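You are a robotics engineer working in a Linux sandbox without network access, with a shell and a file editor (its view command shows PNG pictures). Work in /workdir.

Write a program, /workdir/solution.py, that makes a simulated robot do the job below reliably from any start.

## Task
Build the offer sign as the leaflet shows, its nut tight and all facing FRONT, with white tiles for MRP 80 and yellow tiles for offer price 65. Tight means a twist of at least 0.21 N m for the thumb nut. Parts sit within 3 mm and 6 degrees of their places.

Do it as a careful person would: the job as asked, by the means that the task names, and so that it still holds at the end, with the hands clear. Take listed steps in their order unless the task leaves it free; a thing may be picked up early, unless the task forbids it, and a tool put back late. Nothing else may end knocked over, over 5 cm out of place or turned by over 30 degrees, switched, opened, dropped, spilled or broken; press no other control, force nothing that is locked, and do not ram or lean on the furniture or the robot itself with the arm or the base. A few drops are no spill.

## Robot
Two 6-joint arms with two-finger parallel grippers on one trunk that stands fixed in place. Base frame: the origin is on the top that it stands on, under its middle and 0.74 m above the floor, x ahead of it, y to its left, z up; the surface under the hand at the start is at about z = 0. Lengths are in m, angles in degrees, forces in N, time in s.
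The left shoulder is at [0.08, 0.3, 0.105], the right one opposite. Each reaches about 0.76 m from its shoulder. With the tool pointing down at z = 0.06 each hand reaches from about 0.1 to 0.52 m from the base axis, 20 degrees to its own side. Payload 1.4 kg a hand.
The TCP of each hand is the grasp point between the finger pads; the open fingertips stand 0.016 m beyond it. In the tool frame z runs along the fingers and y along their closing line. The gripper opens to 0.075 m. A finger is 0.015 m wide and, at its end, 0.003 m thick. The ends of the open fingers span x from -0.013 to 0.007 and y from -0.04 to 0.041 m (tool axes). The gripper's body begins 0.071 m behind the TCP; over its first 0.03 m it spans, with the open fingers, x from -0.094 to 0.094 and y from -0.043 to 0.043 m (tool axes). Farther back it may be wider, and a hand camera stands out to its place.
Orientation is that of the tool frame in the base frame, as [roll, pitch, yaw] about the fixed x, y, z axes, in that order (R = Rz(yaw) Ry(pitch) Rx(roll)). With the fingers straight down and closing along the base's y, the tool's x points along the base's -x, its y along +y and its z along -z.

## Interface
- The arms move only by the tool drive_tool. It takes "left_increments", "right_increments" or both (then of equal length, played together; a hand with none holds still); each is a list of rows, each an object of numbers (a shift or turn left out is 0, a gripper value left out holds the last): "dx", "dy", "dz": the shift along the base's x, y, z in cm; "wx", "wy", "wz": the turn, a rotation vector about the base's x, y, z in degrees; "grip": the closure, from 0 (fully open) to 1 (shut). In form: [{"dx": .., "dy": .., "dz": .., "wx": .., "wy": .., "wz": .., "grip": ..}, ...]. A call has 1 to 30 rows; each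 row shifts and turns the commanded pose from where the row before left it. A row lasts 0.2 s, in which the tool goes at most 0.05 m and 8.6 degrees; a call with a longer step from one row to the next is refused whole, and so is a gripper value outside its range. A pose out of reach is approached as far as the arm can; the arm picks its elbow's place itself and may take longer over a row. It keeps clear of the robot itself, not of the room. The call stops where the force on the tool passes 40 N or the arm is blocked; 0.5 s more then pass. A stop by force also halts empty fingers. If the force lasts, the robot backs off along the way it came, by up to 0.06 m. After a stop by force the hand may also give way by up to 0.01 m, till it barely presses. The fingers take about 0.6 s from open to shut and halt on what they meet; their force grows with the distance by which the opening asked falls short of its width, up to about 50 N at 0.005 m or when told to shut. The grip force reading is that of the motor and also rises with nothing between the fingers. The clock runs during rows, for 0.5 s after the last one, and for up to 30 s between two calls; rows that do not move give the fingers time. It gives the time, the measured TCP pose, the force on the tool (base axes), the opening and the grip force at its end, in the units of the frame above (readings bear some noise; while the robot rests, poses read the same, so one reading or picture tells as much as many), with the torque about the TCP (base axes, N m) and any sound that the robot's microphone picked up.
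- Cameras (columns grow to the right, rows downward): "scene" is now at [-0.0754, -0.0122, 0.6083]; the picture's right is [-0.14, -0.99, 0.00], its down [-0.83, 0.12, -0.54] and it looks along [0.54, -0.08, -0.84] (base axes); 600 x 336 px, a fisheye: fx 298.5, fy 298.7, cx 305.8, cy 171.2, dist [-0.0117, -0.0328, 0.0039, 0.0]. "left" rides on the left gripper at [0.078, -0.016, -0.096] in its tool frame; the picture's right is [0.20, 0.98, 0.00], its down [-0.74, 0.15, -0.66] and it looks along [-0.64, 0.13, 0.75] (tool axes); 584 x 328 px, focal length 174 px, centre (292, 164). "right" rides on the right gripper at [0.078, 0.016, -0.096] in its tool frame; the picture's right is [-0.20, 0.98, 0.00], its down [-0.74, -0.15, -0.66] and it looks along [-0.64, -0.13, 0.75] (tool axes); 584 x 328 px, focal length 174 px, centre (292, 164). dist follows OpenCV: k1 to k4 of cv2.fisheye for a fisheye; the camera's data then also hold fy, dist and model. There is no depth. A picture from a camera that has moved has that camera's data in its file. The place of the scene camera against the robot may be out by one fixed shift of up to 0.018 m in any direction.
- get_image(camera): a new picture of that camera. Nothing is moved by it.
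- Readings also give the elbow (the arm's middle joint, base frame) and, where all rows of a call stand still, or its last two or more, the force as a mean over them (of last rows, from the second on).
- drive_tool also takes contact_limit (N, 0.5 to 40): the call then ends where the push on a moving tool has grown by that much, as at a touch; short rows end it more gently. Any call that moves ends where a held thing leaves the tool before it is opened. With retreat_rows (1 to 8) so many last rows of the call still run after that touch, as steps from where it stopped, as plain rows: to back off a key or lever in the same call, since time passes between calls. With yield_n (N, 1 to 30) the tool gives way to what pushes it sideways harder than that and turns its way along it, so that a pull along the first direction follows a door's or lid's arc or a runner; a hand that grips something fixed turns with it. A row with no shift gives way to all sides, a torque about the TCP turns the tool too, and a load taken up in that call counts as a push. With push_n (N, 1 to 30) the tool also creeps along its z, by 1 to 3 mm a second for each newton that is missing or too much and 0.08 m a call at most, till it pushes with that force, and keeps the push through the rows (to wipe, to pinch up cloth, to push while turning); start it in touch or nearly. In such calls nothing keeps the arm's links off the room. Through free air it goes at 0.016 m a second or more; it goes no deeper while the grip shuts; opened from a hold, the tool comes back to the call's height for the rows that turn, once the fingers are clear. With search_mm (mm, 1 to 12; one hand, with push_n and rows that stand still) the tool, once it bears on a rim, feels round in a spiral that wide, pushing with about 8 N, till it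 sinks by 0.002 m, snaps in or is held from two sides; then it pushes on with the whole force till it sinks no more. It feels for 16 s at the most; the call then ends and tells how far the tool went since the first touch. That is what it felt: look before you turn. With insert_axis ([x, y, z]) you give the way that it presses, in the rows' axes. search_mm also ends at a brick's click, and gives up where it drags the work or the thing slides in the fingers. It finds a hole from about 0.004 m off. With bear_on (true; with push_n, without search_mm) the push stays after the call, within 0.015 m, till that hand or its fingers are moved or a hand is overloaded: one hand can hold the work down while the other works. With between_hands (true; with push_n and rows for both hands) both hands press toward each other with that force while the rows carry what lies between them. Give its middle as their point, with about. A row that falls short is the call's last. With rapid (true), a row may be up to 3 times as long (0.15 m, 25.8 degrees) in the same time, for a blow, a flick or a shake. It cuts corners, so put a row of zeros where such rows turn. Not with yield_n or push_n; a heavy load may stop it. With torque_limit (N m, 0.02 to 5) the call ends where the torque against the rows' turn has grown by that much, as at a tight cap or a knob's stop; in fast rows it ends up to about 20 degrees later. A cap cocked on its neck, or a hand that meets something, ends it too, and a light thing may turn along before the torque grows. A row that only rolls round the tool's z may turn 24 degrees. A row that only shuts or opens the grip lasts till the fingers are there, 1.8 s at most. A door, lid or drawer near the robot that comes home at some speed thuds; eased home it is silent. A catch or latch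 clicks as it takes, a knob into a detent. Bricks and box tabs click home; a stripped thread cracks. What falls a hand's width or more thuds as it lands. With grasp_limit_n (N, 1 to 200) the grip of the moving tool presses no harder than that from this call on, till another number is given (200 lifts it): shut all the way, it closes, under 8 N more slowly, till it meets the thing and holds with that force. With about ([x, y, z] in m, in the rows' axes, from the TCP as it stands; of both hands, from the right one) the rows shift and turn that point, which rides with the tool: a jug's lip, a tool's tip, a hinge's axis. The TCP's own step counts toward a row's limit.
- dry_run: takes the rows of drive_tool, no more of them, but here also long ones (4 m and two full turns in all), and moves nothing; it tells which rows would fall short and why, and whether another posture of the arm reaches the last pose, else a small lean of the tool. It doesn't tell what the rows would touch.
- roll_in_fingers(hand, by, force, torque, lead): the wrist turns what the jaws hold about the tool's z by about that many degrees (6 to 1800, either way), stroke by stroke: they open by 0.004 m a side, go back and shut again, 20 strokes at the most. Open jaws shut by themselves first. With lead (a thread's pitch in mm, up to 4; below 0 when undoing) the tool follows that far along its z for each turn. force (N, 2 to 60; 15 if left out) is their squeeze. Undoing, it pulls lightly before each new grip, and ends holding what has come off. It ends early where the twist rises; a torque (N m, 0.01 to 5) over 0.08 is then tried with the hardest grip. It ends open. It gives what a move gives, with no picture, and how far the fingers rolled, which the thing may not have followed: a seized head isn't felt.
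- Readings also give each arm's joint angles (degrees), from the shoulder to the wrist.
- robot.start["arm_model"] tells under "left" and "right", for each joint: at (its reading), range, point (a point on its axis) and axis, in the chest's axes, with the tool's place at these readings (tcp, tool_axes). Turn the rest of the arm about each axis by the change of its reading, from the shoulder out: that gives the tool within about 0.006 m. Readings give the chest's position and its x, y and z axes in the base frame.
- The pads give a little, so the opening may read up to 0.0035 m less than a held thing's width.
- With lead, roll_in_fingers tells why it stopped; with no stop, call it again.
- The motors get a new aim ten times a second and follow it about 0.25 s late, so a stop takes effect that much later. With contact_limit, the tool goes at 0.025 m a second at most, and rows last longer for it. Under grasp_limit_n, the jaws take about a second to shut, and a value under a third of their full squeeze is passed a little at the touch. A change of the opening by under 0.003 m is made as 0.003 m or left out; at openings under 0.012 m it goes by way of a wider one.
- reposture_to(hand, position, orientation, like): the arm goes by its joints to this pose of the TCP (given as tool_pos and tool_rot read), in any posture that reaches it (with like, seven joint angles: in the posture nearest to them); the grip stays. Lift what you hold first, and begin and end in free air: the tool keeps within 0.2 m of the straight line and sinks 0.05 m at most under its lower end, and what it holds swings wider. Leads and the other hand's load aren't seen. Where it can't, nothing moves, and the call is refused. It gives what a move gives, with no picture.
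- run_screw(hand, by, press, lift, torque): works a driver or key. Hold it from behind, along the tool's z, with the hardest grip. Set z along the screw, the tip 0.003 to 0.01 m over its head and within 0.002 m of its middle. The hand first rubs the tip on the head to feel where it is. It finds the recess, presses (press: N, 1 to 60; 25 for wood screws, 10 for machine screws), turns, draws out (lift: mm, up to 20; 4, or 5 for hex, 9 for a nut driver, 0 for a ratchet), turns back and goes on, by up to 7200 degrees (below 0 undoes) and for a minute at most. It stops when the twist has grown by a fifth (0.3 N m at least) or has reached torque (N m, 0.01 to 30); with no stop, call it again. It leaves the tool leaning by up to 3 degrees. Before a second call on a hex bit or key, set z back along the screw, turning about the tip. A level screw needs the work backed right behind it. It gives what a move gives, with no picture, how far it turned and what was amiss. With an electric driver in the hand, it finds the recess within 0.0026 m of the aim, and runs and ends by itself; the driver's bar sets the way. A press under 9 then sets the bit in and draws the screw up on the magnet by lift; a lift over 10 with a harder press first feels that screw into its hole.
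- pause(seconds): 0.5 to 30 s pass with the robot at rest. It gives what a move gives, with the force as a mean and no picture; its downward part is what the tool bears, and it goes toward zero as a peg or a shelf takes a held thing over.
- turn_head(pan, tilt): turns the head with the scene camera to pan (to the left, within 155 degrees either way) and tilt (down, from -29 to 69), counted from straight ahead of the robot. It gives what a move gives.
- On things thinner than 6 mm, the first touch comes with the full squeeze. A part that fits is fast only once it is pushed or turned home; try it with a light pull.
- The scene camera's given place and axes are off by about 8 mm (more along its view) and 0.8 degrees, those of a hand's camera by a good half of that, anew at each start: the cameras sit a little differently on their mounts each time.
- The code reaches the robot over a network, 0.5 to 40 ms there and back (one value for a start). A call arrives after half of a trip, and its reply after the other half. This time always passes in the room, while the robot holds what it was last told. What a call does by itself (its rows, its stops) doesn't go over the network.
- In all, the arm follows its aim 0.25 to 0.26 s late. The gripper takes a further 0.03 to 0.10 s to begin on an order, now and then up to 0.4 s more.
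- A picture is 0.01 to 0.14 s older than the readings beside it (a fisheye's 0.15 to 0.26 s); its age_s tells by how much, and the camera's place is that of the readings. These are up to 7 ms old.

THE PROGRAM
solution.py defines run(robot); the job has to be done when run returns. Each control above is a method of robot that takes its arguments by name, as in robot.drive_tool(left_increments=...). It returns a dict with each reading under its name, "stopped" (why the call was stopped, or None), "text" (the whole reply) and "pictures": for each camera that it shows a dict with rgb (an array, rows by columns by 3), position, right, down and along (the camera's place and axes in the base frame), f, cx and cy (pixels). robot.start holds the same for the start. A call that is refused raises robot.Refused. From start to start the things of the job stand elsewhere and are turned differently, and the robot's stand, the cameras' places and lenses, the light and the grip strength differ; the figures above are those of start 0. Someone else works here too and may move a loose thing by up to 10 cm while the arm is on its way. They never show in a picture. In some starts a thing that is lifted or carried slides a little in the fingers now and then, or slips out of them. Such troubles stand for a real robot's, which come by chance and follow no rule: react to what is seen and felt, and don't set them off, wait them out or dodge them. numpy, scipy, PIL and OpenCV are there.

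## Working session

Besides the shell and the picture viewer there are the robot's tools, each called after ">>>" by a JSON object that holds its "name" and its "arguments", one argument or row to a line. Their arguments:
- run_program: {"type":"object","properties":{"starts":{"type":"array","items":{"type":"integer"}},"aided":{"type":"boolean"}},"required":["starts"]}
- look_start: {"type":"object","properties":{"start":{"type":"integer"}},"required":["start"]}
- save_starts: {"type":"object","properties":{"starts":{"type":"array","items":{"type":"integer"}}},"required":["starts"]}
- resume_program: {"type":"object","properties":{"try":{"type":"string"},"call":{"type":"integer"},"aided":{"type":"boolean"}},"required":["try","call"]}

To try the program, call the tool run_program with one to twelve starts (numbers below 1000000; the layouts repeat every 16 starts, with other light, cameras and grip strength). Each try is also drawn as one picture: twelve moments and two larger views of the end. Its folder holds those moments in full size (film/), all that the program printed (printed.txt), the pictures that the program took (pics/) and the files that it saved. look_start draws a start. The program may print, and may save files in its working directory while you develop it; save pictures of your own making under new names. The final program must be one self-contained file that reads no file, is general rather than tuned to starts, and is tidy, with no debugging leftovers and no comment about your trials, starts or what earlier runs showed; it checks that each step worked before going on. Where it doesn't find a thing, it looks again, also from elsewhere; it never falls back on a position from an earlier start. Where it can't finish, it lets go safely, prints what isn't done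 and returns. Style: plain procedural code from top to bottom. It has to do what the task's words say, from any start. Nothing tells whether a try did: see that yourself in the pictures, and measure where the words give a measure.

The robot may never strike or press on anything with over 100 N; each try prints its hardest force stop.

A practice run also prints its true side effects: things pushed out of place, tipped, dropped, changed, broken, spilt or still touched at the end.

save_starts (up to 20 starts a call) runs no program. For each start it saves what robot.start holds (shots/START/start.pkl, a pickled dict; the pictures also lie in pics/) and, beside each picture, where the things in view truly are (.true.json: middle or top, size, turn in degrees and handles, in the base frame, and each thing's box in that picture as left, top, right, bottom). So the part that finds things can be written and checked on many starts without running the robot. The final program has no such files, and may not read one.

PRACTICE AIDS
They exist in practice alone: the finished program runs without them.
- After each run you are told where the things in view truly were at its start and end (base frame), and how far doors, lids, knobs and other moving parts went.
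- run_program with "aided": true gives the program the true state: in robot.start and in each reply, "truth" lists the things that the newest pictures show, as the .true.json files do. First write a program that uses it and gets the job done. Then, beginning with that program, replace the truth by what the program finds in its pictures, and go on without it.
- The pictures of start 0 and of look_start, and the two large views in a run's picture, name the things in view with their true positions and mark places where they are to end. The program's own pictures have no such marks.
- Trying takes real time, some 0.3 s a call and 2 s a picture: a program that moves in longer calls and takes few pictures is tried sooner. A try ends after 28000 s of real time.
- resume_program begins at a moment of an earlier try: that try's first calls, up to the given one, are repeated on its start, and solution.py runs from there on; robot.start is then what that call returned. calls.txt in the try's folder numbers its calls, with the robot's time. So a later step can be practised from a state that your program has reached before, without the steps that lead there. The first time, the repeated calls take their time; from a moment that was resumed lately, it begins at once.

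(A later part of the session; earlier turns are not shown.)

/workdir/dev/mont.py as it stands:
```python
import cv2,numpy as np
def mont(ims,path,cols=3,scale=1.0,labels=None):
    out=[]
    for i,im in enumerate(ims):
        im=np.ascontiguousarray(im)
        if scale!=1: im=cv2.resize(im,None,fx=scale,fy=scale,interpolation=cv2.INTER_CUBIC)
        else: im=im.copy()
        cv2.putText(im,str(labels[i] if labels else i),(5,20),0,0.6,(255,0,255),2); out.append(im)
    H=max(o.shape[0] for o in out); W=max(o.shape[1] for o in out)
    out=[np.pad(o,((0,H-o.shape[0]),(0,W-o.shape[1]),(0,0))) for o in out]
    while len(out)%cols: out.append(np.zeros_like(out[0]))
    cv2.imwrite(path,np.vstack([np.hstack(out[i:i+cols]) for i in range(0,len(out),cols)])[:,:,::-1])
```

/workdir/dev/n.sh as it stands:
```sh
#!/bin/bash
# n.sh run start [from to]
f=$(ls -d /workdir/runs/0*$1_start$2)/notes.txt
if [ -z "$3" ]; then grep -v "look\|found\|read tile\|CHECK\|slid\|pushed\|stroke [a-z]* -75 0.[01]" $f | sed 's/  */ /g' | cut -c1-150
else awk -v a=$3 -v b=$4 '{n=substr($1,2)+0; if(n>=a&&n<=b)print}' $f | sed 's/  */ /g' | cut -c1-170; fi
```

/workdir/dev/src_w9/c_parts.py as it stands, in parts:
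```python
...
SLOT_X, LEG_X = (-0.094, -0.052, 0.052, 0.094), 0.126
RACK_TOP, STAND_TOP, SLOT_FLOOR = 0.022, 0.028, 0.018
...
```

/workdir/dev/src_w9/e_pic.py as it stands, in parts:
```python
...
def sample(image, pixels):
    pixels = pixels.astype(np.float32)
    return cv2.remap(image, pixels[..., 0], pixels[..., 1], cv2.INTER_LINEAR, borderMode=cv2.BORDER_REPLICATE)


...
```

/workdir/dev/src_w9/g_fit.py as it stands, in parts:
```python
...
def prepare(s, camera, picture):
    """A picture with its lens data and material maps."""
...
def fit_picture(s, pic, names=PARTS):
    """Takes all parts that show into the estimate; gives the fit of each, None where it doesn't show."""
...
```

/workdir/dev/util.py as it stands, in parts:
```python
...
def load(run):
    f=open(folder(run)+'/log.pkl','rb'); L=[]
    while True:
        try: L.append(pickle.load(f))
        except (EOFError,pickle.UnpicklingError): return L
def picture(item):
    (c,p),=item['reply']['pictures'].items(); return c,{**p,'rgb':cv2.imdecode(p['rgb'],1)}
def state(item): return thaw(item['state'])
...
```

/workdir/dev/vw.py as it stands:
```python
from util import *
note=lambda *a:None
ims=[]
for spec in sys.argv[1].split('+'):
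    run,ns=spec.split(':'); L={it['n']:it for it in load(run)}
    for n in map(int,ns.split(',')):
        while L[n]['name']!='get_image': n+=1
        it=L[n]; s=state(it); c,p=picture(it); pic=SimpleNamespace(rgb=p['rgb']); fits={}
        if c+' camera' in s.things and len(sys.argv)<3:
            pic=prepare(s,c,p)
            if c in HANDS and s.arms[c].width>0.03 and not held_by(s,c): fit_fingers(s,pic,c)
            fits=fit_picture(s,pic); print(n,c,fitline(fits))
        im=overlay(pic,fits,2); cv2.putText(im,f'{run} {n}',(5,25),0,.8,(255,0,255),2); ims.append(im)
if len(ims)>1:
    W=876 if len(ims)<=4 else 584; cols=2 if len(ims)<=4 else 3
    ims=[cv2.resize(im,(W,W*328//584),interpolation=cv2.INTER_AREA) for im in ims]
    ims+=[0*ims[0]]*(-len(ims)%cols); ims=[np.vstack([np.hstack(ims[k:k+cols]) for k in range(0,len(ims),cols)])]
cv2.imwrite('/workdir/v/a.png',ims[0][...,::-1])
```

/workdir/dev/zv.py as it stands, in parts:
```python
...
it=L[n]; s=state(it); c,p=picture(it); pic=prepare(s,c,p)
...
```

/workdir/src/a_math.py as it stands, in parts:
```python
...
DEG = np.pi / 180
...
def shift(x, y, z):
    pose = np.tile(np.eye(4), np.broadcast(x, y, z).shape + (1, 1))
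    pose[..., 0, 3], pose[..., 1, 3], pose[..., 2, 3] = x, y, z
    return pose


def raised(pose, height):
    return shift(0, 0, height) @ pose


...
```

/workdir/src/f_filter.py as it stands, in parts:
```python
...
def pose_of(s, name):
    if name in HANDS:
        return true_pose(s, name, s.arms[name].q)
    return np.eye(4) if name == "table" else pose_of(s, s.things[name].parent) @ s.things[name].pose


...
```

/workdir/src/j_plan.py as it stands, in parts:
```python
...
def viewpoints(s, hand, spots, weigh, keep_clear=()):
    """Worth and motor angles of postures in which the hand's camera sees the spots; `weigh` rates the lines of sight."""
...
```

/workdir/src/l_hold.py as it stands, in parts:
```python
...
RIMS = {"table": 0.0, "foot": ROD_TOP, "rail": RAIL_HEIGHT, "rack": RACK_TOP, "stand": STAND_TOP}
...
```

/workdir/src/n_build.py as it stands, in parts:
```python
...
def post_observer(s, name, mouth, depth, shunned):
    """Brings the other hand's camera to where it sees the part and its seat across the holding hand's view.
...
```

```bash
cd /workdir/dev; cat > t17.py <<'E'
from util import *
import util
note=lambda *a:None
L={it['n']:it for it in load('31/39')}
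s=state(L[513]); name='tile 2'
seat=shift(SLOT_X[0],0,SLOT_FLOOR); depth=RIMS['rail']-SLOT_FLOOR
mouth=pose_of(s,'rail')@raised(seat,depth)
ar=util.arm_room
def spy(s,hand,q,width,bodies,*a,**k):
    r=ar(s,hand,q,width,bodies,*a,**k); print('rooms',len(r),np.sort(r)[::-1][:4]*1e3); 
    if not hasattr(spy,'q'): spy.q=q[np.argmax(r)]; spy.b=bodies
    return r
def gtv(s,hands,spots,weigh,keep=()):
    util.arm_room=spy
    v=[view for hand in hands for view in viewpoints(s,hand,spots,weigh,keep)]
    util.arm_room=ar
    print(spy.q/DEG)
    for b in spy.b:
        r=ar(s,'left',spy.q,s.arms['left'].width,[b])
        if r<0.035: print(b[0],r)
    print(s.arms['left'].width, ar(s,'left',spy.q,s.arms['left'].width,[]))
util.go_to_view=gtv
post_observer(s,name,mouth,depth,[])
E
python t17.py | tail -20
```

```text
right link 0.026359325442252283
right link 0.026359325442252283
right link 0.026359325442252283
right link 0.026359325442252283
right link 0.026359325442252283
right link 0.026359325442252283
right link 0.026359325442252283
right finger -1 0.003483339747672544
right finger -1 0.012440037143313702
right finger -1 0.007036436613845225
right finger 1 0.0005306032470195794
right finger 1 0.012440037143313716
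right finger 1 0.006970641935478174
right body 0.026359325442252283
right body 0.021842457175493567
right body 0.024028042344525234
right camera -0.0015672900897095374
right camera -0.0010533665196773775
right camera -0.009636218197144213
0.0461 0.026359325442252283
```

```bash
cd /workdir/dev; python t17.py | head -24 | cut -c1-100 | uniq; cat ../src/b_arm.py | head -60
```

```text
rooms 100 [ -9.64 -12.14 -18.45 -21.26]
rooms 100 [-15.09 -15.71 -20.4  -24.34]
rooms 100 [-11.18 -17.8  -24.65 -25.13]
rooms 100 [-26.48 -27.91 -29.57 -31.55]
rooms 100 [  2.17   1.69  -5.95 -23.27]
rooms 81 [-19.39 -26.85 -27.03 -30.06]
[-115.71  -20.05  115.99   77.43   -8.5    20.68]
foot 0.026359325442252283
rail 0.014875506396126864
rack 0.026359325442252283
stand 0.026359325442252283
header 0.026359325442252283
nut 0.026359325442252283
column 0.026359325442252283
tile 0 0.026359325442252283
tile 1 0.026359325442252283
tile 2 0.02383732851424417
tile 3 0.026359325442252283
tile 4 0.026359325442252283
tile 5 0.026359325442252283
right link 0.026359325442252283
from a_math import *
# ---------------------------------------------------------------- arms
# Joints of both arms: azimuth, shoulder, elbow, wrist pitch, wrist lean, roll.

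HANDS = ("left", "right")
SIDE = {"left": 1, "right": -1}
OTHER = {"left": "right", "right": "left"}
BASE = {hand: shift(0.06, 0.3 * SIDE[hand], 0.105) for hand in HANDS}
SHOULDER, UPPER_ARM, FOREARM, WRIST = 0.02, 0.264, (0.245, 0.06), 0.074
DOWN = np.diag([-1.0, 1.0, -1.0, 1.0])
TOOL = DOWN @ shift(0.044, 0, 0.1663)
JOINT_LOW = np.array([-120, -50, 12, -80, -70, -117]) * DEG
JOINT_HIGH = np.array([120, 100, 150, 87.3, 70, 117]) * DEG
STICTION = np.array([0.33, 0.8, 0.72, 0.8, 0.52, 0.48]) * DEG

# An arm's errors: base twist, joint offsets, flex under its weight, backlash, play left by the last move.
ARM_SPREAD = np.r_[np.array([10, 4, 2]) * MM, np.array([0.3, 0.4, 0.3, 0.6, 0.6, 0.6, 3, 3, 3]) * DEG,
                   np.array([0, 0.8, 1, 3, 4, 2]) * DEG, [0.08 * DEG] * 6, [0.1 * DEG] * 6]
ARM_MEAN = np.r_[np.zeros(3), np.array([0, -0.7, 0, 0, 0, 0, 0, 0, 0]) * DEG,
                 np.array([0, 0.8, 1, 3.8, 5, 1]) * DEG, np.array([0.14, 0.05, 0.03, 0.05, 0.08, 0.05]) * DEG, np.zeros(6)]
OFFSET, FLEX, LASH, PLAY = (slice(k, k + 6) for k in (6, 12, 18, 24))


def links(hand, q):
    """Poses of upper arm, forearm, wrist, hand and tool for one row or many rows of joint angles."""
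    q = np.moveaxis(q, -1, 0)
    upper = BASE[hand] @ turn(2, q[0]) @ shift(SHOULDER, 0, 0) @ turn(1, q[1])
    fore = upper @ shift(0, 0, UPPER_ARM) @ turn(1, q[2] - np.pi / 2)
    wrist = fore @ shift(FOREARM[0], 0, FOREARM[1]) @ turn(1, q[3] - np.pi / 2)
    stem = wrist @ shift(0, 0, -WRIST) @ turn(0, -q[4])
    return upper, fore, wrist, stem, stem @ turn(2, -q[5]) @ TOOL


def forward(hand, q):
    return links(hand, q)[-1]


def backward(hand, pose):
    """Joint angles for one or many tool poses; NaN where the arm is too short."""
    stem = inverse(BASE[hand]) @ pose @ inverse(TOOL)
    x, y, z = np.moveaxis(stem[..., :3, 3], -1, 0)
    azimuth = np.arctan2(y, x)
    axes = turn(2, -azimuth) @ stem
    pitch = np.arctan2(axes[..., 0, 2], axes[..., 2, 2])
    out, up = np.hypot(x, y) - SHOULDER + WRIST * np.sin(pitch), z + WRIST * np.cos(pitch)
    length = np.hypot(*FOREARM)
    cosine = (out ** 2 + up ** 2 - UPPER_ARM ** 2 - length ** 2) / (2 * UPPER_ARM * length)
    bend = np.arccos(np.where(np.abs(cosine) < 1, cosine, np.nan))
    shoulder = np.arctan2(out, up) - np.arctan2(length * np.sin(bend), UPPER_ARM + length * np.cos(bend))
    elbow = bend + np.arctan2(FOREARM[1], FOREARM[0])
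    return np.stack([azimuth, shoulder, elbow, pitch + np.pi - shoulder - elbow,
                     np.arcsin(np.clip(axes[..., 1, 2], -1, 1)), np.arctan2(-axes[..., 1, 0], axes[..., 1, 1])], -1)


def joint_room(q):
    """Least distance of any joint from its end, negative beyond it."""
    return np.nan_to_num(np.minimum(q - JOINT_LOW, JOINT_HIGH - q).min(-1), nan=-1.0)


def weight_levers(hand, q):
```

```bash
cd /workdir/dev; ./n.sh 31 37 546 572 | cut -c1-110; ./n.sh 31 44 291 340 | cut -c1-110;  python vw.py 31/37:550,569+31/44:294,312 >/dev/null
```

```text
#546 611s lifted right F=[-0.1 0.1 -4.2] T=[-0.08, -0.08, 0.0] w=11.2
#550 618s look right foot:0.99 rail:1.00 stan:0.65 head:0.83
#551 619s look right foot:1.00 rail:0.95 stan:0.68 head:0.82
#552 620s look right foot:1.00 rail:0.95 stan:0.61 head:0.81
#553 620s look right foot:1.00 rail:1.00 stan:0.75 head:0.82
#554 621s look right foot:1.00 rail:1.00 stan:0.63 head:0.83
#555 622s look right foot:1.00 rail:1.00 stan:0.70 head:0.84
#556 623s look right foot:1.00 rail:1.00 stan:0.71 head:0.82
#557 623s look right foot:1.00 rail:1.00 stan:0.81 head:0.82
#569 631s look right foot:1.00 rail:1.00 stan:0.51 head:0.83
#570 632s look right foot:1.00 rail:1.00 stan:0.64 head:0.83
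#571 632s look right foot:1.00 rail:1.00 stan:0.73 head:0.83
#571 632s SETBACK the tile 2 can't be made out in the fingers
#291 279s lifted left F=[-0.5 0.2 -4.3] T=[-0.02, -0.03, 0.03] w=30.1
#294 283s look left foot:1.00 rail:0.99 rack:1.00 stan:0.92 head:0.94 nut:0.45! t3:0.77
#295 284s look left foot:1.00 rail:0.98 rack:1.00 stan:0.92 head:0.94 nut:0.62 t3:0.75
#299 298s look left foot:1.00 rail:0.97 rack:1.00 stan:0.97 head:0.94 nut:0.31! t3:0.74
#300 299s look right foot:0.92 rail:0.95 stan:1.00 head:0.82
#301 300s look left foot:1.00 rail:0.97 rack:1.00 stan:0.92 head:0.94 nut:0.31! t3:0.77
#302 301s look right foot:0.90 rail:0.95 stan:1.00 head:0.83
#303 302s look left foot:1.00 rail:0.97 rack:1.00 stan:0.89 head:0.94 nut:0.52 t3:0.74
#304 303s look right foot:0.90 rail:0.97 stan:0.96 head:0.82 nut:0.53
#309 307s look left foot:1.00 rail:0.97 rack:1.00 stan:0.93 head:0.90 nut:0.34! t3:0.80
#310 307s look right foot:0.92 rail:0.97 stan:0.98 head:0.79 nut:0.27!
#311 308s look left foot:1.00 rail:0.98 rack:1.00 stan:0.93 head:0.90 nut:0.34! t3:0.77
#312 309s look right foot:0.92 rail:0.98 stan:0.98 head:0.80 nut:0.39!
#313 310s look left foot:1.00 rail:0.98 rack:1.00 stan:1.00 head:0.90 nut:0.34! t3:0.77
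#314 311s look right foot:0.92 rail:0.97 stan:0.95 head:0.79
#314 311s SETBACK the nut can't be made out in the fingers
#321 329s look left foot:1.00 rail:0.98 rack:1.00 stan:0.82 head:0.94 nut:0.31! t3:0.76
#322 330s look left foot:1.00 rail:0.98 rack:1.00 stan:0.87 head:0.94 nut:0.52 t3:0.77
#326 344s look left foot:1.00 rail:0.98 rack:1.00 stan:0.85 head:1.00 nut:0.45! t3:0.78
#327 345s look right foot:0.93 rail:0.99 stan:0.96 head:0.79
#328 346s look left foot:1.00 rail:0.98 rack:1.00 stan:0.90 head:0.95 nut:0.48 t3:0.71
#329 346s look right foot:0.93 rail:0.98 stan:0.95 head:0.83
#334 350s look left foot:1.00 rail:1.00 rack:1.00 stan:0.93 head:0.95 nut:0.34! t3:0.75
#335 351s look right foot:0.90 rail:0.98 stan:0.93 head:0.73
#336 351s look left foot:1.00 rail:1.00 rack:0.98 stan:0.88 head:0.91 nut:0.34! t3:0.71
#337 352s look right foot:0.98 rail:0.97 stan:0.94 head:0.73
#338 353s look left foot:1.00 rail:1.00 rack:0.98 stan:0.88 head:0.86 nut:0.34! t3:0.71
#339 354s look right foot:0.93 rail:0.97 stan:0.94 head:0.73
#339 354s SETBACK the nut can't be made out in the fingers
```

View /workdir/v/a.png

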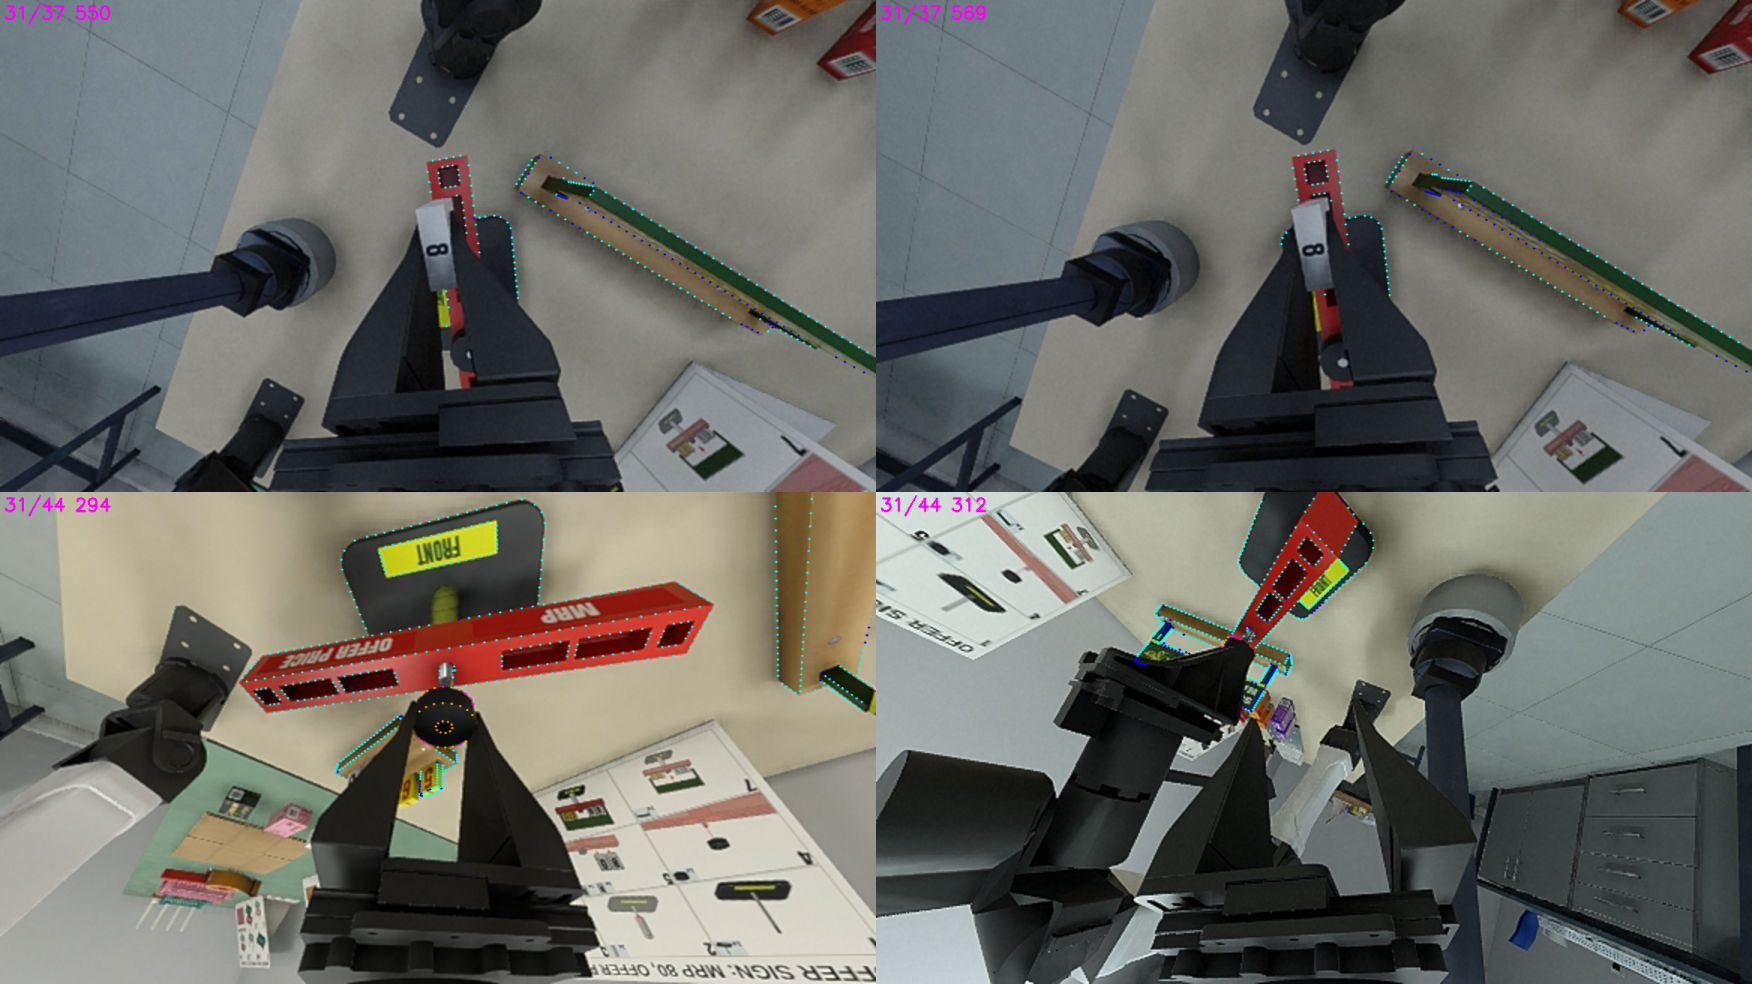

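```bash
cd /workdir/dev; cat zv.py; cat ../src/c_parts.py | sed -n 60,155p; sed -n 60,129p ../src/e_pic.py
```

```text
from util import *
# zoomed view: python zv.py run n x0 y0 x1 y1
run,n=sys.argv[1],int(sys.argv[2]); L={it['n']:it for it in load(run)}
while L[n]['name']!='get_image': n+=1
it=L[n]; s=state(it); c,p=picture(it); pic=prepare(s,c,p)
if c in HANDS and s.arms[c].width>0.03 and not held_by(s,c): fit_fingers(s,pic,c)
fits=fit_picture(s,pic); print(n,c,fitline(fits), {k:round(f.surprise,1) for k,f in fits.items() if f})
x0,y0,x1,y1=map(int,sys.argv[3:7]); k=max(2,min(1500//(x1-x0),900//(y1-y0)))
cv2.imwrite('/workdir/v/a.png',overlay(pic,fits,k)[y0*k:y1*k,x0*k:x1*k,::-1])
    return solid([[x, y, z] for x, y in corners for z in (low, high)])


def box(x, width, depth, low, high):
    return prism(rectangle(x, 0, width, depth), low, high)


def cylinder(radius, low, high):
    return prism(apply(turn(2, np.arange(16) * np.pi / 8), radius * X)[:, :2], low, high)


def model(edges, solids=(), rods=(), creases=True):
    """Rods are upright cylinders on the part's axis: radius, bottom, top, material, samples."""
    solids = list(solids) + [cylinder(*rod[:3]) for rod in rods]
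    return SimpleNamespace(edges=np.array(edges), solids=solids, rods=rods, creases=creases)


def foot_model():
    x, y, radius, dark = 0.0614, 0.0364, 0.0182, (DARK, DARK)
    edges = outline(rectangle(0, -0.038, 0.09, 0.02), FOOT_TOP, Z, (YELLOW, DARK), (14, 6), printed=True)
    for normal, z in ((Z, 0.0155), (-Z, 0.0026)):
        for k, corner in enumerate(((x, y), (-x, y), (-x, -y), (x, -y))):
            edges += ring(np.r_[corner, z], radius, normal, 1, dark, 4, k * np.pi / 2, np.pi / 2)
        for out, half, far, count in ((X, y, x, 10), (-X, y, x, 10), (Y, x, y, 16), (-Y, x, y, 16)):
            along, middle = np.cross(normal, out) * half, out * (far + radius) + z * Z
            edges += line(middle - along, middle + along, normal, out, dark, count)
    plate = prism(np.vstack([rectangle(0, 0, 0.134, 0.109), rectangle(0, 0, 0.159, 0.084)]), 0.003, 0.0155)
    return model(edges, [plate], [(0.004, FOOT_TOP, ROD_TOP, METAL, 16)], creases=False)


def rail_model():
    edges = block(0, 0.276, 0.028, 0, RAIL_HEIGHT, RED, (40, 5, 5))
    for x in SLOT_X:
        edges += outline(rectangle(x, 0, 0.0376, 0.0136)[::-1], RAIL_HEIGHT, Z, (RED, HOLE), (6, 3))
    for x in (-LEG_X, LEG_X):
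        edges += outline(rectangle(x, 0, 0.0136, 0.0136)[::-1], RAIL_HEIGHT, Z, (RED, HOLE), (3, 3))
    edges += ring(RAIL_HEIGHT * Z, 0.0047, Z, -1, (RED, HOLE), 10)
    return model(edges, [box(0, 0.276, 0.028, 0, RAIL_HEIGHT)])


def header_model():
    low, stripe = 0.0708, 0.0765
    edges = block(0, 0.264, 0.008, stripe, HEADER_HEIGHT, GREEN, (40, 2, 9), bottom=False)
    for side in (-1, 1):
        face, along = side * 0.004 * Y, side * X
        edges += line(face - 0.13 * along + stripe * Z, face + 0.13 * along + stripe * Z,
                      side * Y, side * Y, (YELLOW, GREEN), 30)
        edges += line(face + 0.118 * along + low * Z, face - 0.118 * along + low * Z,
                      side * Y, -Z, (YELLOW, GREEN), 30)
        edges += block(side * LEG_X, 0.012, 0.012, 0.0008, low, GREEN, (3, 3, 14), top=False)
    legs = [box(side * LEG_X, 0.012, 0.012, 0, low) for side in (-1, 1)]
    return model(edges, [box(0, 0.264, 0.008, low, HEADER_HEIGHT)] + legs)


def column_model():
    top = COLUMN_HEIGHT * Z
    edges = ring(top, 0.013, Z, 1, (GREY, METAL), 24) + ring(top, 0.0045, Z, -1, (GREY, HOLE), 14)
    edges += ring(0 * Z, 0.013, -Z, 1, (METAL, METAL), 20)
    return model(edges, rods=[(0.013, 0, COLUMN_HEIGHT, METAL, 14)])


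def nut_model():
    top = NUT_HEIGHT * Z
    edges = ring(top, 0.0157, Z, 1, (DARK, DARK), 24) + ring(top, 0.0041, Z, -1, (DARK, HOLE), 10)
    edges += ring(0.004 * Z, 0.0157, -Z, 1, (DARK, DARK), 24)
    return model(edges, rods=[(0.0157, 0.004, NUT_HEIGHT, DARK, 3)])


def block_model(width, depth, height, material, counts, chamfer=0.0):
    return model(block(0, width, depth, chamfer, height, material, counts), [box(0, width, depth, 0, height)])


MODELS = {
    "foot": foot_model(), "rail": rail_model(), "header": header_model(),
    "column": column_model(), "nut": nut_model(),
    "white": block_model(0.036, 0.012, TILE_HEIGHT, PALE, (7, 3, 12), 0.003),
    "yellow": block_model(0.036, 0.012, TILE_HEIGHT, YELLOW, (7, 3, 12), 0.003),
    "rack": block_model(0.165, 0.115, RACK_TOP, WOOD, (20, 14, 4)),
    "stand": block_model(0.3, 0.04, STAND_TOP, WOOD, (30, 6, 4)),
}



def filled_rack():
    tiles = [(MODELS[kind], place) for _, kind, place in RIDERS["rack"]]
    return model(np.vstack([MODELS["rack"].edges] + [tile.edges + np.r_[place, np.zeros(11)] for tile, place in tiles]),
                 MODELS["rack"].solids + [solid(tile.solids[0].corners + place) for tile, place in tiles])


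def filled_stand():
    """The header may lean either way, so it only counts for what it may hide."""
    legs = [box(side * LEG_X, 0.016, 0.02, STAND_TOP, 0.08) for side in (-1, 1)]
    return model(MODELS["stand"].edges, MODELS["stand"].solids + legs + [box(0, 0.27, 0.024, 0.072, 0.14)])


AS_FOUND = {**MODELS, "rack": filled_rack(), "stand": filled_stand()}
    maps[..., WOOD] = ramp(r_b, 0.12, 0.25) * ramp(r_g, 0.05, 0.12) * ramp(r_g, 0.45, 0.35) * ramp(g_b, 0.03, 0.08)
    maps[..., DARK] = ramp(top, 0.72, 0.48) * ramp(np.maximum(r_b, g_b), 0.2, 0.08)
    maps[..., GREY] = ramp(np.maximum(r_b - 0.2, g_b), 0.02, -0.08) * ramp(top, 0.12, 0.25)
    maps[..., PALE] = maps[..., GREY] * ramp(top, 0.45, 0.7)
    return maps


def facing_edges(part, eye):
    """The part's edges that face an eye in its frame: point, tangent, material on the left and on the right, facing.

    The right material is -1 on the part's outline, where something else lies behind the edge.
    The facing tells how squarely the eye sees the face beside the edge.
    """
    edges = part.edges
    view = eye - edges[:, :3]
    view /= np.linalg.norm(view, axis=1, keepdims=True)
    left, right = (edges[:, 6:9] * view).sum(1), (edges[:, 9:12] * view).sum(1)
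    left_seen, right_seen, rim = left > 0.02, right > 0.02, edges[:, 13] == HOLE
    crease = (np.minimum(left, right) > 0.1) & (part.creases | (edges[:, 12] != edges[:, 13]))
    keep = np.where(rim, left > 0.15, (left_seen != right_seen) | crease)
    rows = [np.c_[edges[:, :3], edges[:, 3:6] * np.where(left_seen, 1, -1)[:, None],
                  np.where(left_seen, edges[:, 12], edges[:, 13]), np.where(crease | rim, edges[:, 13], -1),
                  np.maximum(left, right)][keep]]
    distance = np.hypot(eye[0], eye[1])
    for radius, low, high, material, count in part.rods:
        for side in (-1, 1) if distance > 1.2 * radius else ():
            angle = np.arctan2(eye[1], eye[0]) + side * np.arccos(radius / distance)
            rows += [[radius * np.cos(angle), radius * np.sin(angle), z, 0, 0, side, material, -1, 1]
                     for z in np.linspace(low, high, count + 2)[1:-1]]
    return np.vstack(rows)


def hides(solids, eye, points, grow):
    """Which of the points the solids hide from the eye, all in one frame; eyes and points broadcast."""
    hidden = False
    for planes in (body.planes for body in solids):
        rate = (points - eye) @ planes[:, :3].T + 1e-12
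        crossing = (grow - planes[:, 3] - eye @ planes[:, :3].T) / rate
        enter, leave = np.where(rate < 0, crossing, 0).max(-1), np.where(rate > 0, crossing, 1).min(-1)
        hidden = hidden | (np.maximum(enter, 0) < np.minimum(leave, 1))
    return hidden


def find_edges(pic, edges, spread):
    """Looks along each edge sample's normal for the step that suits its materials: offset and trust."""
    reach = int(5 * max(0.8, spread.max())) + 5
    steps = np.arange(-reach, reach + 1) * 0.5
    at = edges.pixel[:, None] + steps[:, None] * edges.normal[:, None]
    along = edges.normal[:, None, ::-1] * [1, -1]
    colours = sum(sample(pic.rgb, at + k * along) for k in (-1, 0, 1)) / 3
    maps = np.concatenate([sample(pic.maps[..., :4], at), sample(pic.maps[..., 4:], at)], -1)
    each = np.arange(len(at))
    left, right = maps[each, :, edges.left], maps[each, :, np.minimum(edges.right, METAL)]
    change = colours[:, 6:-4] - colours[:, 4:-6]
    strength = np.linalg.norm(change, axis=2)
    beyond = np.select(
        [edges.right[:, None] == HOLE, edges.right[:, None] >= 0, edges.left[:, None] >= GREY],
        [change[..., 0] < 0, np.maximum(right[:, 9:-1], right[:, 8:-2]), 1.0],
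        1 - 0.85 * np.minimum(left[:, 9:-1], left[:, 8:-2]))
    trust = np.maximum(left[:, 1:-9], left[:, 2:-8]) * beyond * strength / (strength + 14)
    trust[:, 1:-1] *= (strength[:, 1:-1] >= strength[:, :-2]) & (strength[:, 1:-1] > strength[:, 2:])
    trust[:, [0, -1]] = 0
    strongest = cv2.dilate(strength, np.ones((1, 9), np.uint8)) + 1e-6
    rank = trust * (strength / strongest) ** 2 * np.exp(-0.5 * (steps[5:-5] / spread[:, None]) ** 2)
    best = np.clip(rank.argmax(1), 1, rank.shape[1] - 2)
    a, b, c = (strength[each, best + k] for k in (-1, 0, 1))
    offset = steps[5:-5][best] + 0.25 * np.clip((a - c) / np.minimum(a - 2 * b + c, -1e-6), -1, 1)
    offset += EDGE_BIAS * np.sign(change[each, best].sum(1))
    return offset, trust[each, best] * (rank[each, best] > 0.01)
```

```bash
cd /workdir/dev; python zv.py 31/44 299 255 95 335 185; cp ../v/a.png ../v/b.png; python - <<'E'
from util import *
L={it['n']:it for it in load('31/44')}
ims=[]
for n in (294,299,309,334):
    c,p=picture(L[n]); im=p['rgb'][95:185,255:335].astype(float); im=(255*(im/255)**0.5).astype(np.uint8)
    ims.append(cv2.resize(im,None,fx=5,fy=5,interpolation=cv2.INTER_CUBIC))
b=cv2.imread('/workdir/v/b.png'); b=cv2.resize(b,(400,450),interpolation=cv2.INTER_AREA)
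cv2.imwrite('/workdir/v/a.png',np.hstack([b]+[i[...,::-1] for i in ims[:3]]))
E
sed -n 1,58p ../src/c_parts.py; sed -n 36,60p ../src/e_pic.py
```

```text
299 left foot:1.00 rail:0.97 rack:1.00 stan:0.97 head:0.94 nut:0.31! t3:0.74 {'foot': np.float64(0.2), 'rail': np.float64(0.4), 'rack': np.float64(0.3), 'stand': np.float64(0.2), 'header': np.float64(0.1), 'nut': np.float64(0.0), 'tile 3': np.float64(0.0)}
from b_arm import *
# ---------------------------------------------------------------- parts
# Each part stands on z = 0 of its own frame and faces -y. A row of edges holds a point, its
# tangent, the normals of the faces to its left and right, and their materials.

RED, YELLOW, GREEN, WOOD, DARK, PALE, GREY, METAL, HOLE = range(9)
FOOT_TOP, ROD_TOP = 0.016, 0.136
COLUMN_HEIGHT, RAIL_HEIGHT, NUT_HEIGHT, TILE_HEIGHT, HEADER_HEIGHT = 0.07, 0.034, 0.016, 0.062, 0.13
SLOT_X, LEG_X = (-0.094, -0.052, 0.052, 0.094), 0.126
RACK_TOP, STAND_TOP, SLOT_FLOOR = 0.022, 0.028, 0.018
RAIL_SEAT = FOOT_TOP + COLUMN_HEIGHT
NUT_SEAT = RAIL_SEAT + RAIL_HEIGHT
THREAD_START = 0.127  # where the nut comes to rest on the rod before it is turned
TILES = [f"tile {k}" for k in range(6)]
# What stands in each holder: name, kind and place.
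RIDERS = {"stand": [("header", "header", (0, 0, 0.006))],
          "rack": [(name, ("white", "yellow")[k // 3], (0.05 * (k % 3 - 1), 0.07 * (k // 3 - 0.5), 0.006))
                   for k, name in enumerate(TILES)]}


def line(start, end, left, right, materials, count):
    start, end = np.array(start, float), np.array(end, float)
    tangent = (end - start) / np.linalg.norm(end - start)
    return [np.r_[start + (end - start) * t, tangent, left, right, materials]
            for t in np.linspace(0, 1, count + 2)[1:-1]]


def rectangle(x, y, width, depth):
    return np.array([[-1, -1], [1, -1], [1, 1], [-1, 1]]) * [width / 2, depth / 2] + [x, y]


def outline(corners, z, normal, materials, counts, printed=False):
    edges = []
    for k, (a, b) in enumerate(zip(corners, np.roll(corners, -1, 0))):
        side = normal if printed else np.cross(np.r_[b - a, 0] / np.linalg.norm(b - a), normal)
        edges += line(np.r_[a, z], np.r_[b, z], normal, side, materials, counts[k % 2])
    return edges


def block(x, width, depth, low, high, material, counts, top=True, bottom=True):
    corners, both = rectangle(x, 0, width, depth), (material, material)
    edges = outline(corners, high, Z, both, counts) if top else []
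    edges += outline(corners[::-1], low, -Z, both, counts) if bottom else []
    for corner, left, right in zip(corners, (-X, -Y, X, Y), (-Y, X, Y, -X)):
        edges += line(np.r_[corner, low], np.r_[corner, high], left, right, both, counts[2])
    return edges


def ring(centre, radius, normal, outward, materials, count, start=0.0, sweep=2 * np.pi):
    spokes = [np.array([np.cos(a), np.sin(a), 0]) for a in start + (np.arange(count) + 0.5) / count * sweep]
    return [np.r_[centre + radius * u, np.cross(normal, outward * u), normal, outward * u, materials] for u in spokes]


def solid(corners):
    """Convex body round the corners: inside, planes[:, :3] @ p + planes[:, 3] is negative for each plane."""
    return SimpleNamespace(corners=np.array(corners), planes=np.unique(ConvexHull(corners).equations.round(6), axis=0))


    pixels = project(pic, points)
    return (points[..., 2] > 0.02) & (pixels > margin).all(-1) & (pixels < pic.size - 1 - margin).all(-1)


def table_colour(pic, eye):
    """Colour of the bare table top, or None where too little of it shows."""
    rows, columns = np.mgrid[2:pic.size[1]:5, 2:pic.size[0]:5]
    lines = sight_lines(pic, np.stack([columns, rows], -1)) @ eye[:3, :3].T
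    spots = eye[:3, 3] - lines * eye[2, 3] / np.minimum(lines[..., 2:], -0.001)
    colours = pic.rgb[rows, columns]
    bright = colours.max(-1)
    bare = (np.abs(spots[..., :2] - [0.26, 0]) < [0.26, 0.42]).all(-1) & (bright > 80) & (colours.min(-1) > 0.68 * bright)
    return np.median(colours[bare], 0) if bare.sum() > 150 else None


def material_maps(colours):
    """Likeness to each material of colours that are given relative to the table top's."""
    r, g, b = np.moveaxis(colours, -1, 0)
    top = colours.max(-1)
    r_g, g_b, r_b = (r - g) / (top + 0.06), (g - b) / (top + 0.06), (r - b) / (top + 0.06)
    maps = np.ones(top.shape + (8,), np.float32)
    maps[..., RED] = ramp(r_g, 0.22, 0.42) * ramp(g_b, 0.17, 0.08)
    maps[..., YELLOW] = ramp(np.minimum(r_b, g_b), 0.35, 0.55) * ramp(r_g, 0.2, 0.1) * ramp(top, 0.25, 0.4)
    maps[..., GREEN] = ramp(-r_g, 0.03, 0.11) * ramp(g_b, 0.05, 0.15) * ramp(top, 0.85, 0.65)
    maps[..., WOOD] = ramp(r_b, 0.12, 0.25) * ramp(r_g, 0.05, 0.12) * ramp(r_g, 0.45, 0.35) * ramp(g_b, 0.03, 0.08)
```

View /workdir/v/a.png

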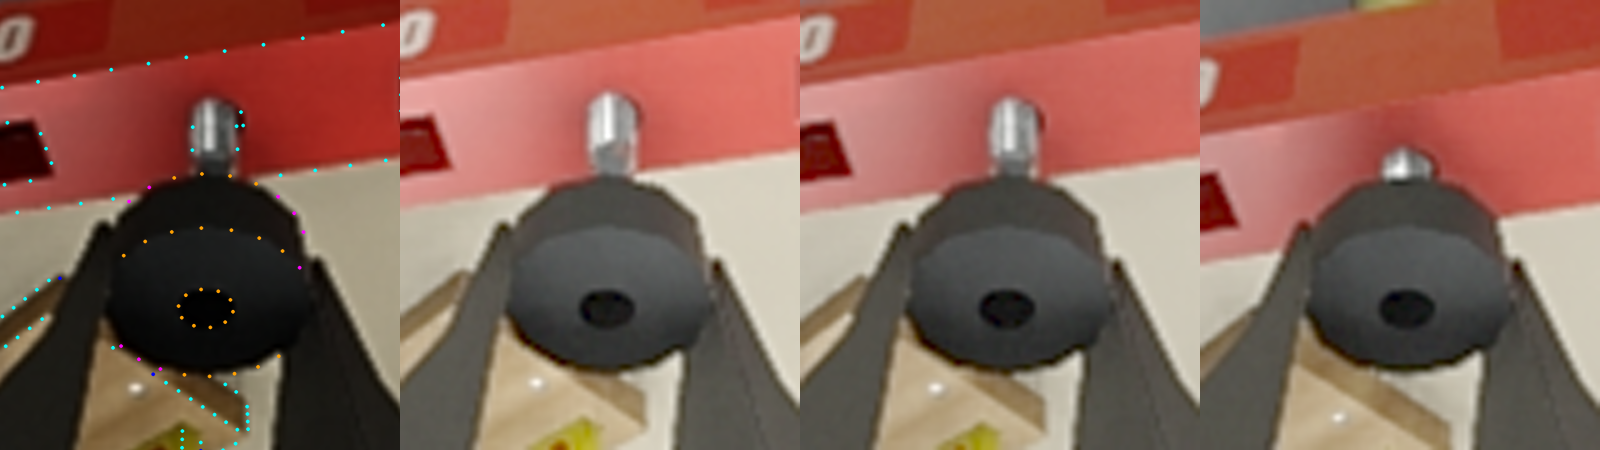

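```bash
cd /workdir/dev; cat > t17.py <<'E'
from util import *
import util, collections
note=lambda *a:None
for run,n in (('31/39',513),('31/37',550)):
    L={it['n']:it for it in load(run)}
    s=state(L[n]); name='tile 2'
    seat=shift(SLOT_X[0],0,SLOT_FLOOR); depth=RIMS['rail']-SLOT_FLOOR
    mouth=pose_of(s,'rail')@raised(seat,depth)
    ar=util.arm_room; Q=[]
    def spy(s,hand,q,width,bodies,*a,**k):
        Q.append(q); spy.b=bodies; return ar(s,hand,q,width,bodies,*a,**k)
    def gtv(s,hands,spots,weigh,keep=()):
        util.arm_room=spy
        v=[view for hand in hands for view in viewpoints(s,hand,spots,weigh,keep)]
        util.arm_room=ar
        q=np.vstack(Q); print(len(q), np.percentile(q/DEG,[5,50,95],axis=0).round())
        print('free',(ar(s,'left',q,.046,[])>.028).sum())
        d=collections.defaultdict(list)
        for b in spy.b: d[b[0]].append(b)
        ok=ar(s,'left',q,.046,[])>.028
        for k,b in d.items(): print(k,(ar(s,'left',q[ok],.046,b)>.028).sum(),end='; ')
        print(); print('nokeep',(ar(s,'left',q[ok],.046,spy.b[:-len(keep)])>.028).sum(), np.sort(ar(s,'left',q,.046,spy.b))[::-1][:6])
    util.go_to_view=gtv
    post_observer(s,name,mouth,depth,[])
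    print(mouth[:3,3],pose_of(s,'right camera')[:3,3],pose_of(s,'right')[:3,3])
    util.arm_room=ar
L={it['n']:it for it in load('31/44')}
s=state(L[299]); c,p=picture(L[299]); pic=prepare(s,c,p); f=fit_picture(s,pic)['nut']; e=f.edges
im=cv2.GaussianBlur(pic.rgb,(0,0),.6)/pic.table
for k in np.flatnonzero(e.border&~f.found): print(e.pixel[k].round(),[sample(im,(e.pixel[k]+d*e.normal[k])[None,None])[0,0].round(2) for d in (-2,-1.5,2)])
E
python t17.py
```

```text
581 [[-111.  -44.   90.   49.  -33.  -86.]
 [ -76.  -25.  109.   71.    6.  -14.]
 [ -44.   -0.  127.   82.   37.   83.]]
free 568
foot 540; rail 445; rack 568; stand 568; header 566; nut 524; column 566; tile 0 568; tile 1 568; tile 2 126; tile 3 568; tile 4 568; tile 5 568; right link 27; right finger -1 19; right finger 1 5; right body 3; right camera 2; pole 568; scene camera 297; base 568; 
nokeep 0 [ 0.    0.   -0.01 -0.01 -0.01 -0.01]
[0.09 0.08 0.12] [0.07 0.12 0.32] [0.1  0.08 0.19]
439 [[-101.  -44.  102.   62.  -33.  -73.]
 [ -56.  -29.  116.   76.    1.    1.]
 [ -12.   -5.  130.   83.   37.   85.]]
free 373
foot 327; rail 227; rack 373; stand 373; header 332; nut 302; column 369; tile 0 373; tile 1 373; tile 2 53; tile 3 373; tile 4 373; tile 5 373; right link 5; right finger -1 2; right finger 1 1; right body 0; right camera 0; pole 373; scene camera 310; base 373; 
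nokeep 0 [-0.   -0.   -0.   -0.01 -0.01 -0.01]
[0.14 0.16 0.12] [0.13 0.19 0.3 ] [0.14 0.16 0.19]
[279. 164.] [array([0.04, 0.02, 0.02], dtype=float32), array([0.06, 0.03, 0.01], dtype=float32), array([0.81, 0.68, 0.54], dtype=float32)]
[282. 166.] [array([0.06, 0.03, 0.02], dtype=float32), array([0.08, 0.05, 0.02], dtype=float32), array([0.88, 0.76, 0.61], dtype=float32)]
[287. 168.] [array([0.06, 0.04, 0.03], dtype=float32), array([0.09, 0.05, 0.03], dtype=float32), array([0.88, 0.76, 0.61], dtype=float32)]
[315. 141.] [array([0.22, 0.19, 0.17], dtype=float32), array([0.3 , 0.28, 0.25], dtype=float32), array([1.04, 1.04, 1.04], dtype=float32)]
[313. 137.] [array([0.18, 0.15, 0.13], dtype=float32), array([0.2 , 0.17, 0.14], dtype=float32), array([1.02, 1.01, 1.02], dtype=float32)]
[310. 134.] [array([0.18, 0.15, 0.13], dtype=float32), array([0.24, 0.22, 0.19], dtype=float32), array([1.  , 0.99, 1.  ], dtype=float32)]
[284. 132.] [array([0.16, 0.08, 0.08], dtype=float32), array([0.2 , 0.08, 0.07], dtype=float32), array([0.78, 0.26, 0.28], dtype=float32)]
[280. 135.] [array([0.19, 0.17, 0.14], dtype=float32), array([0.3 , 0.27, 0.24], dtype=float32), array([0.89, 0.58, 0.58], dtype=float32)]
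```

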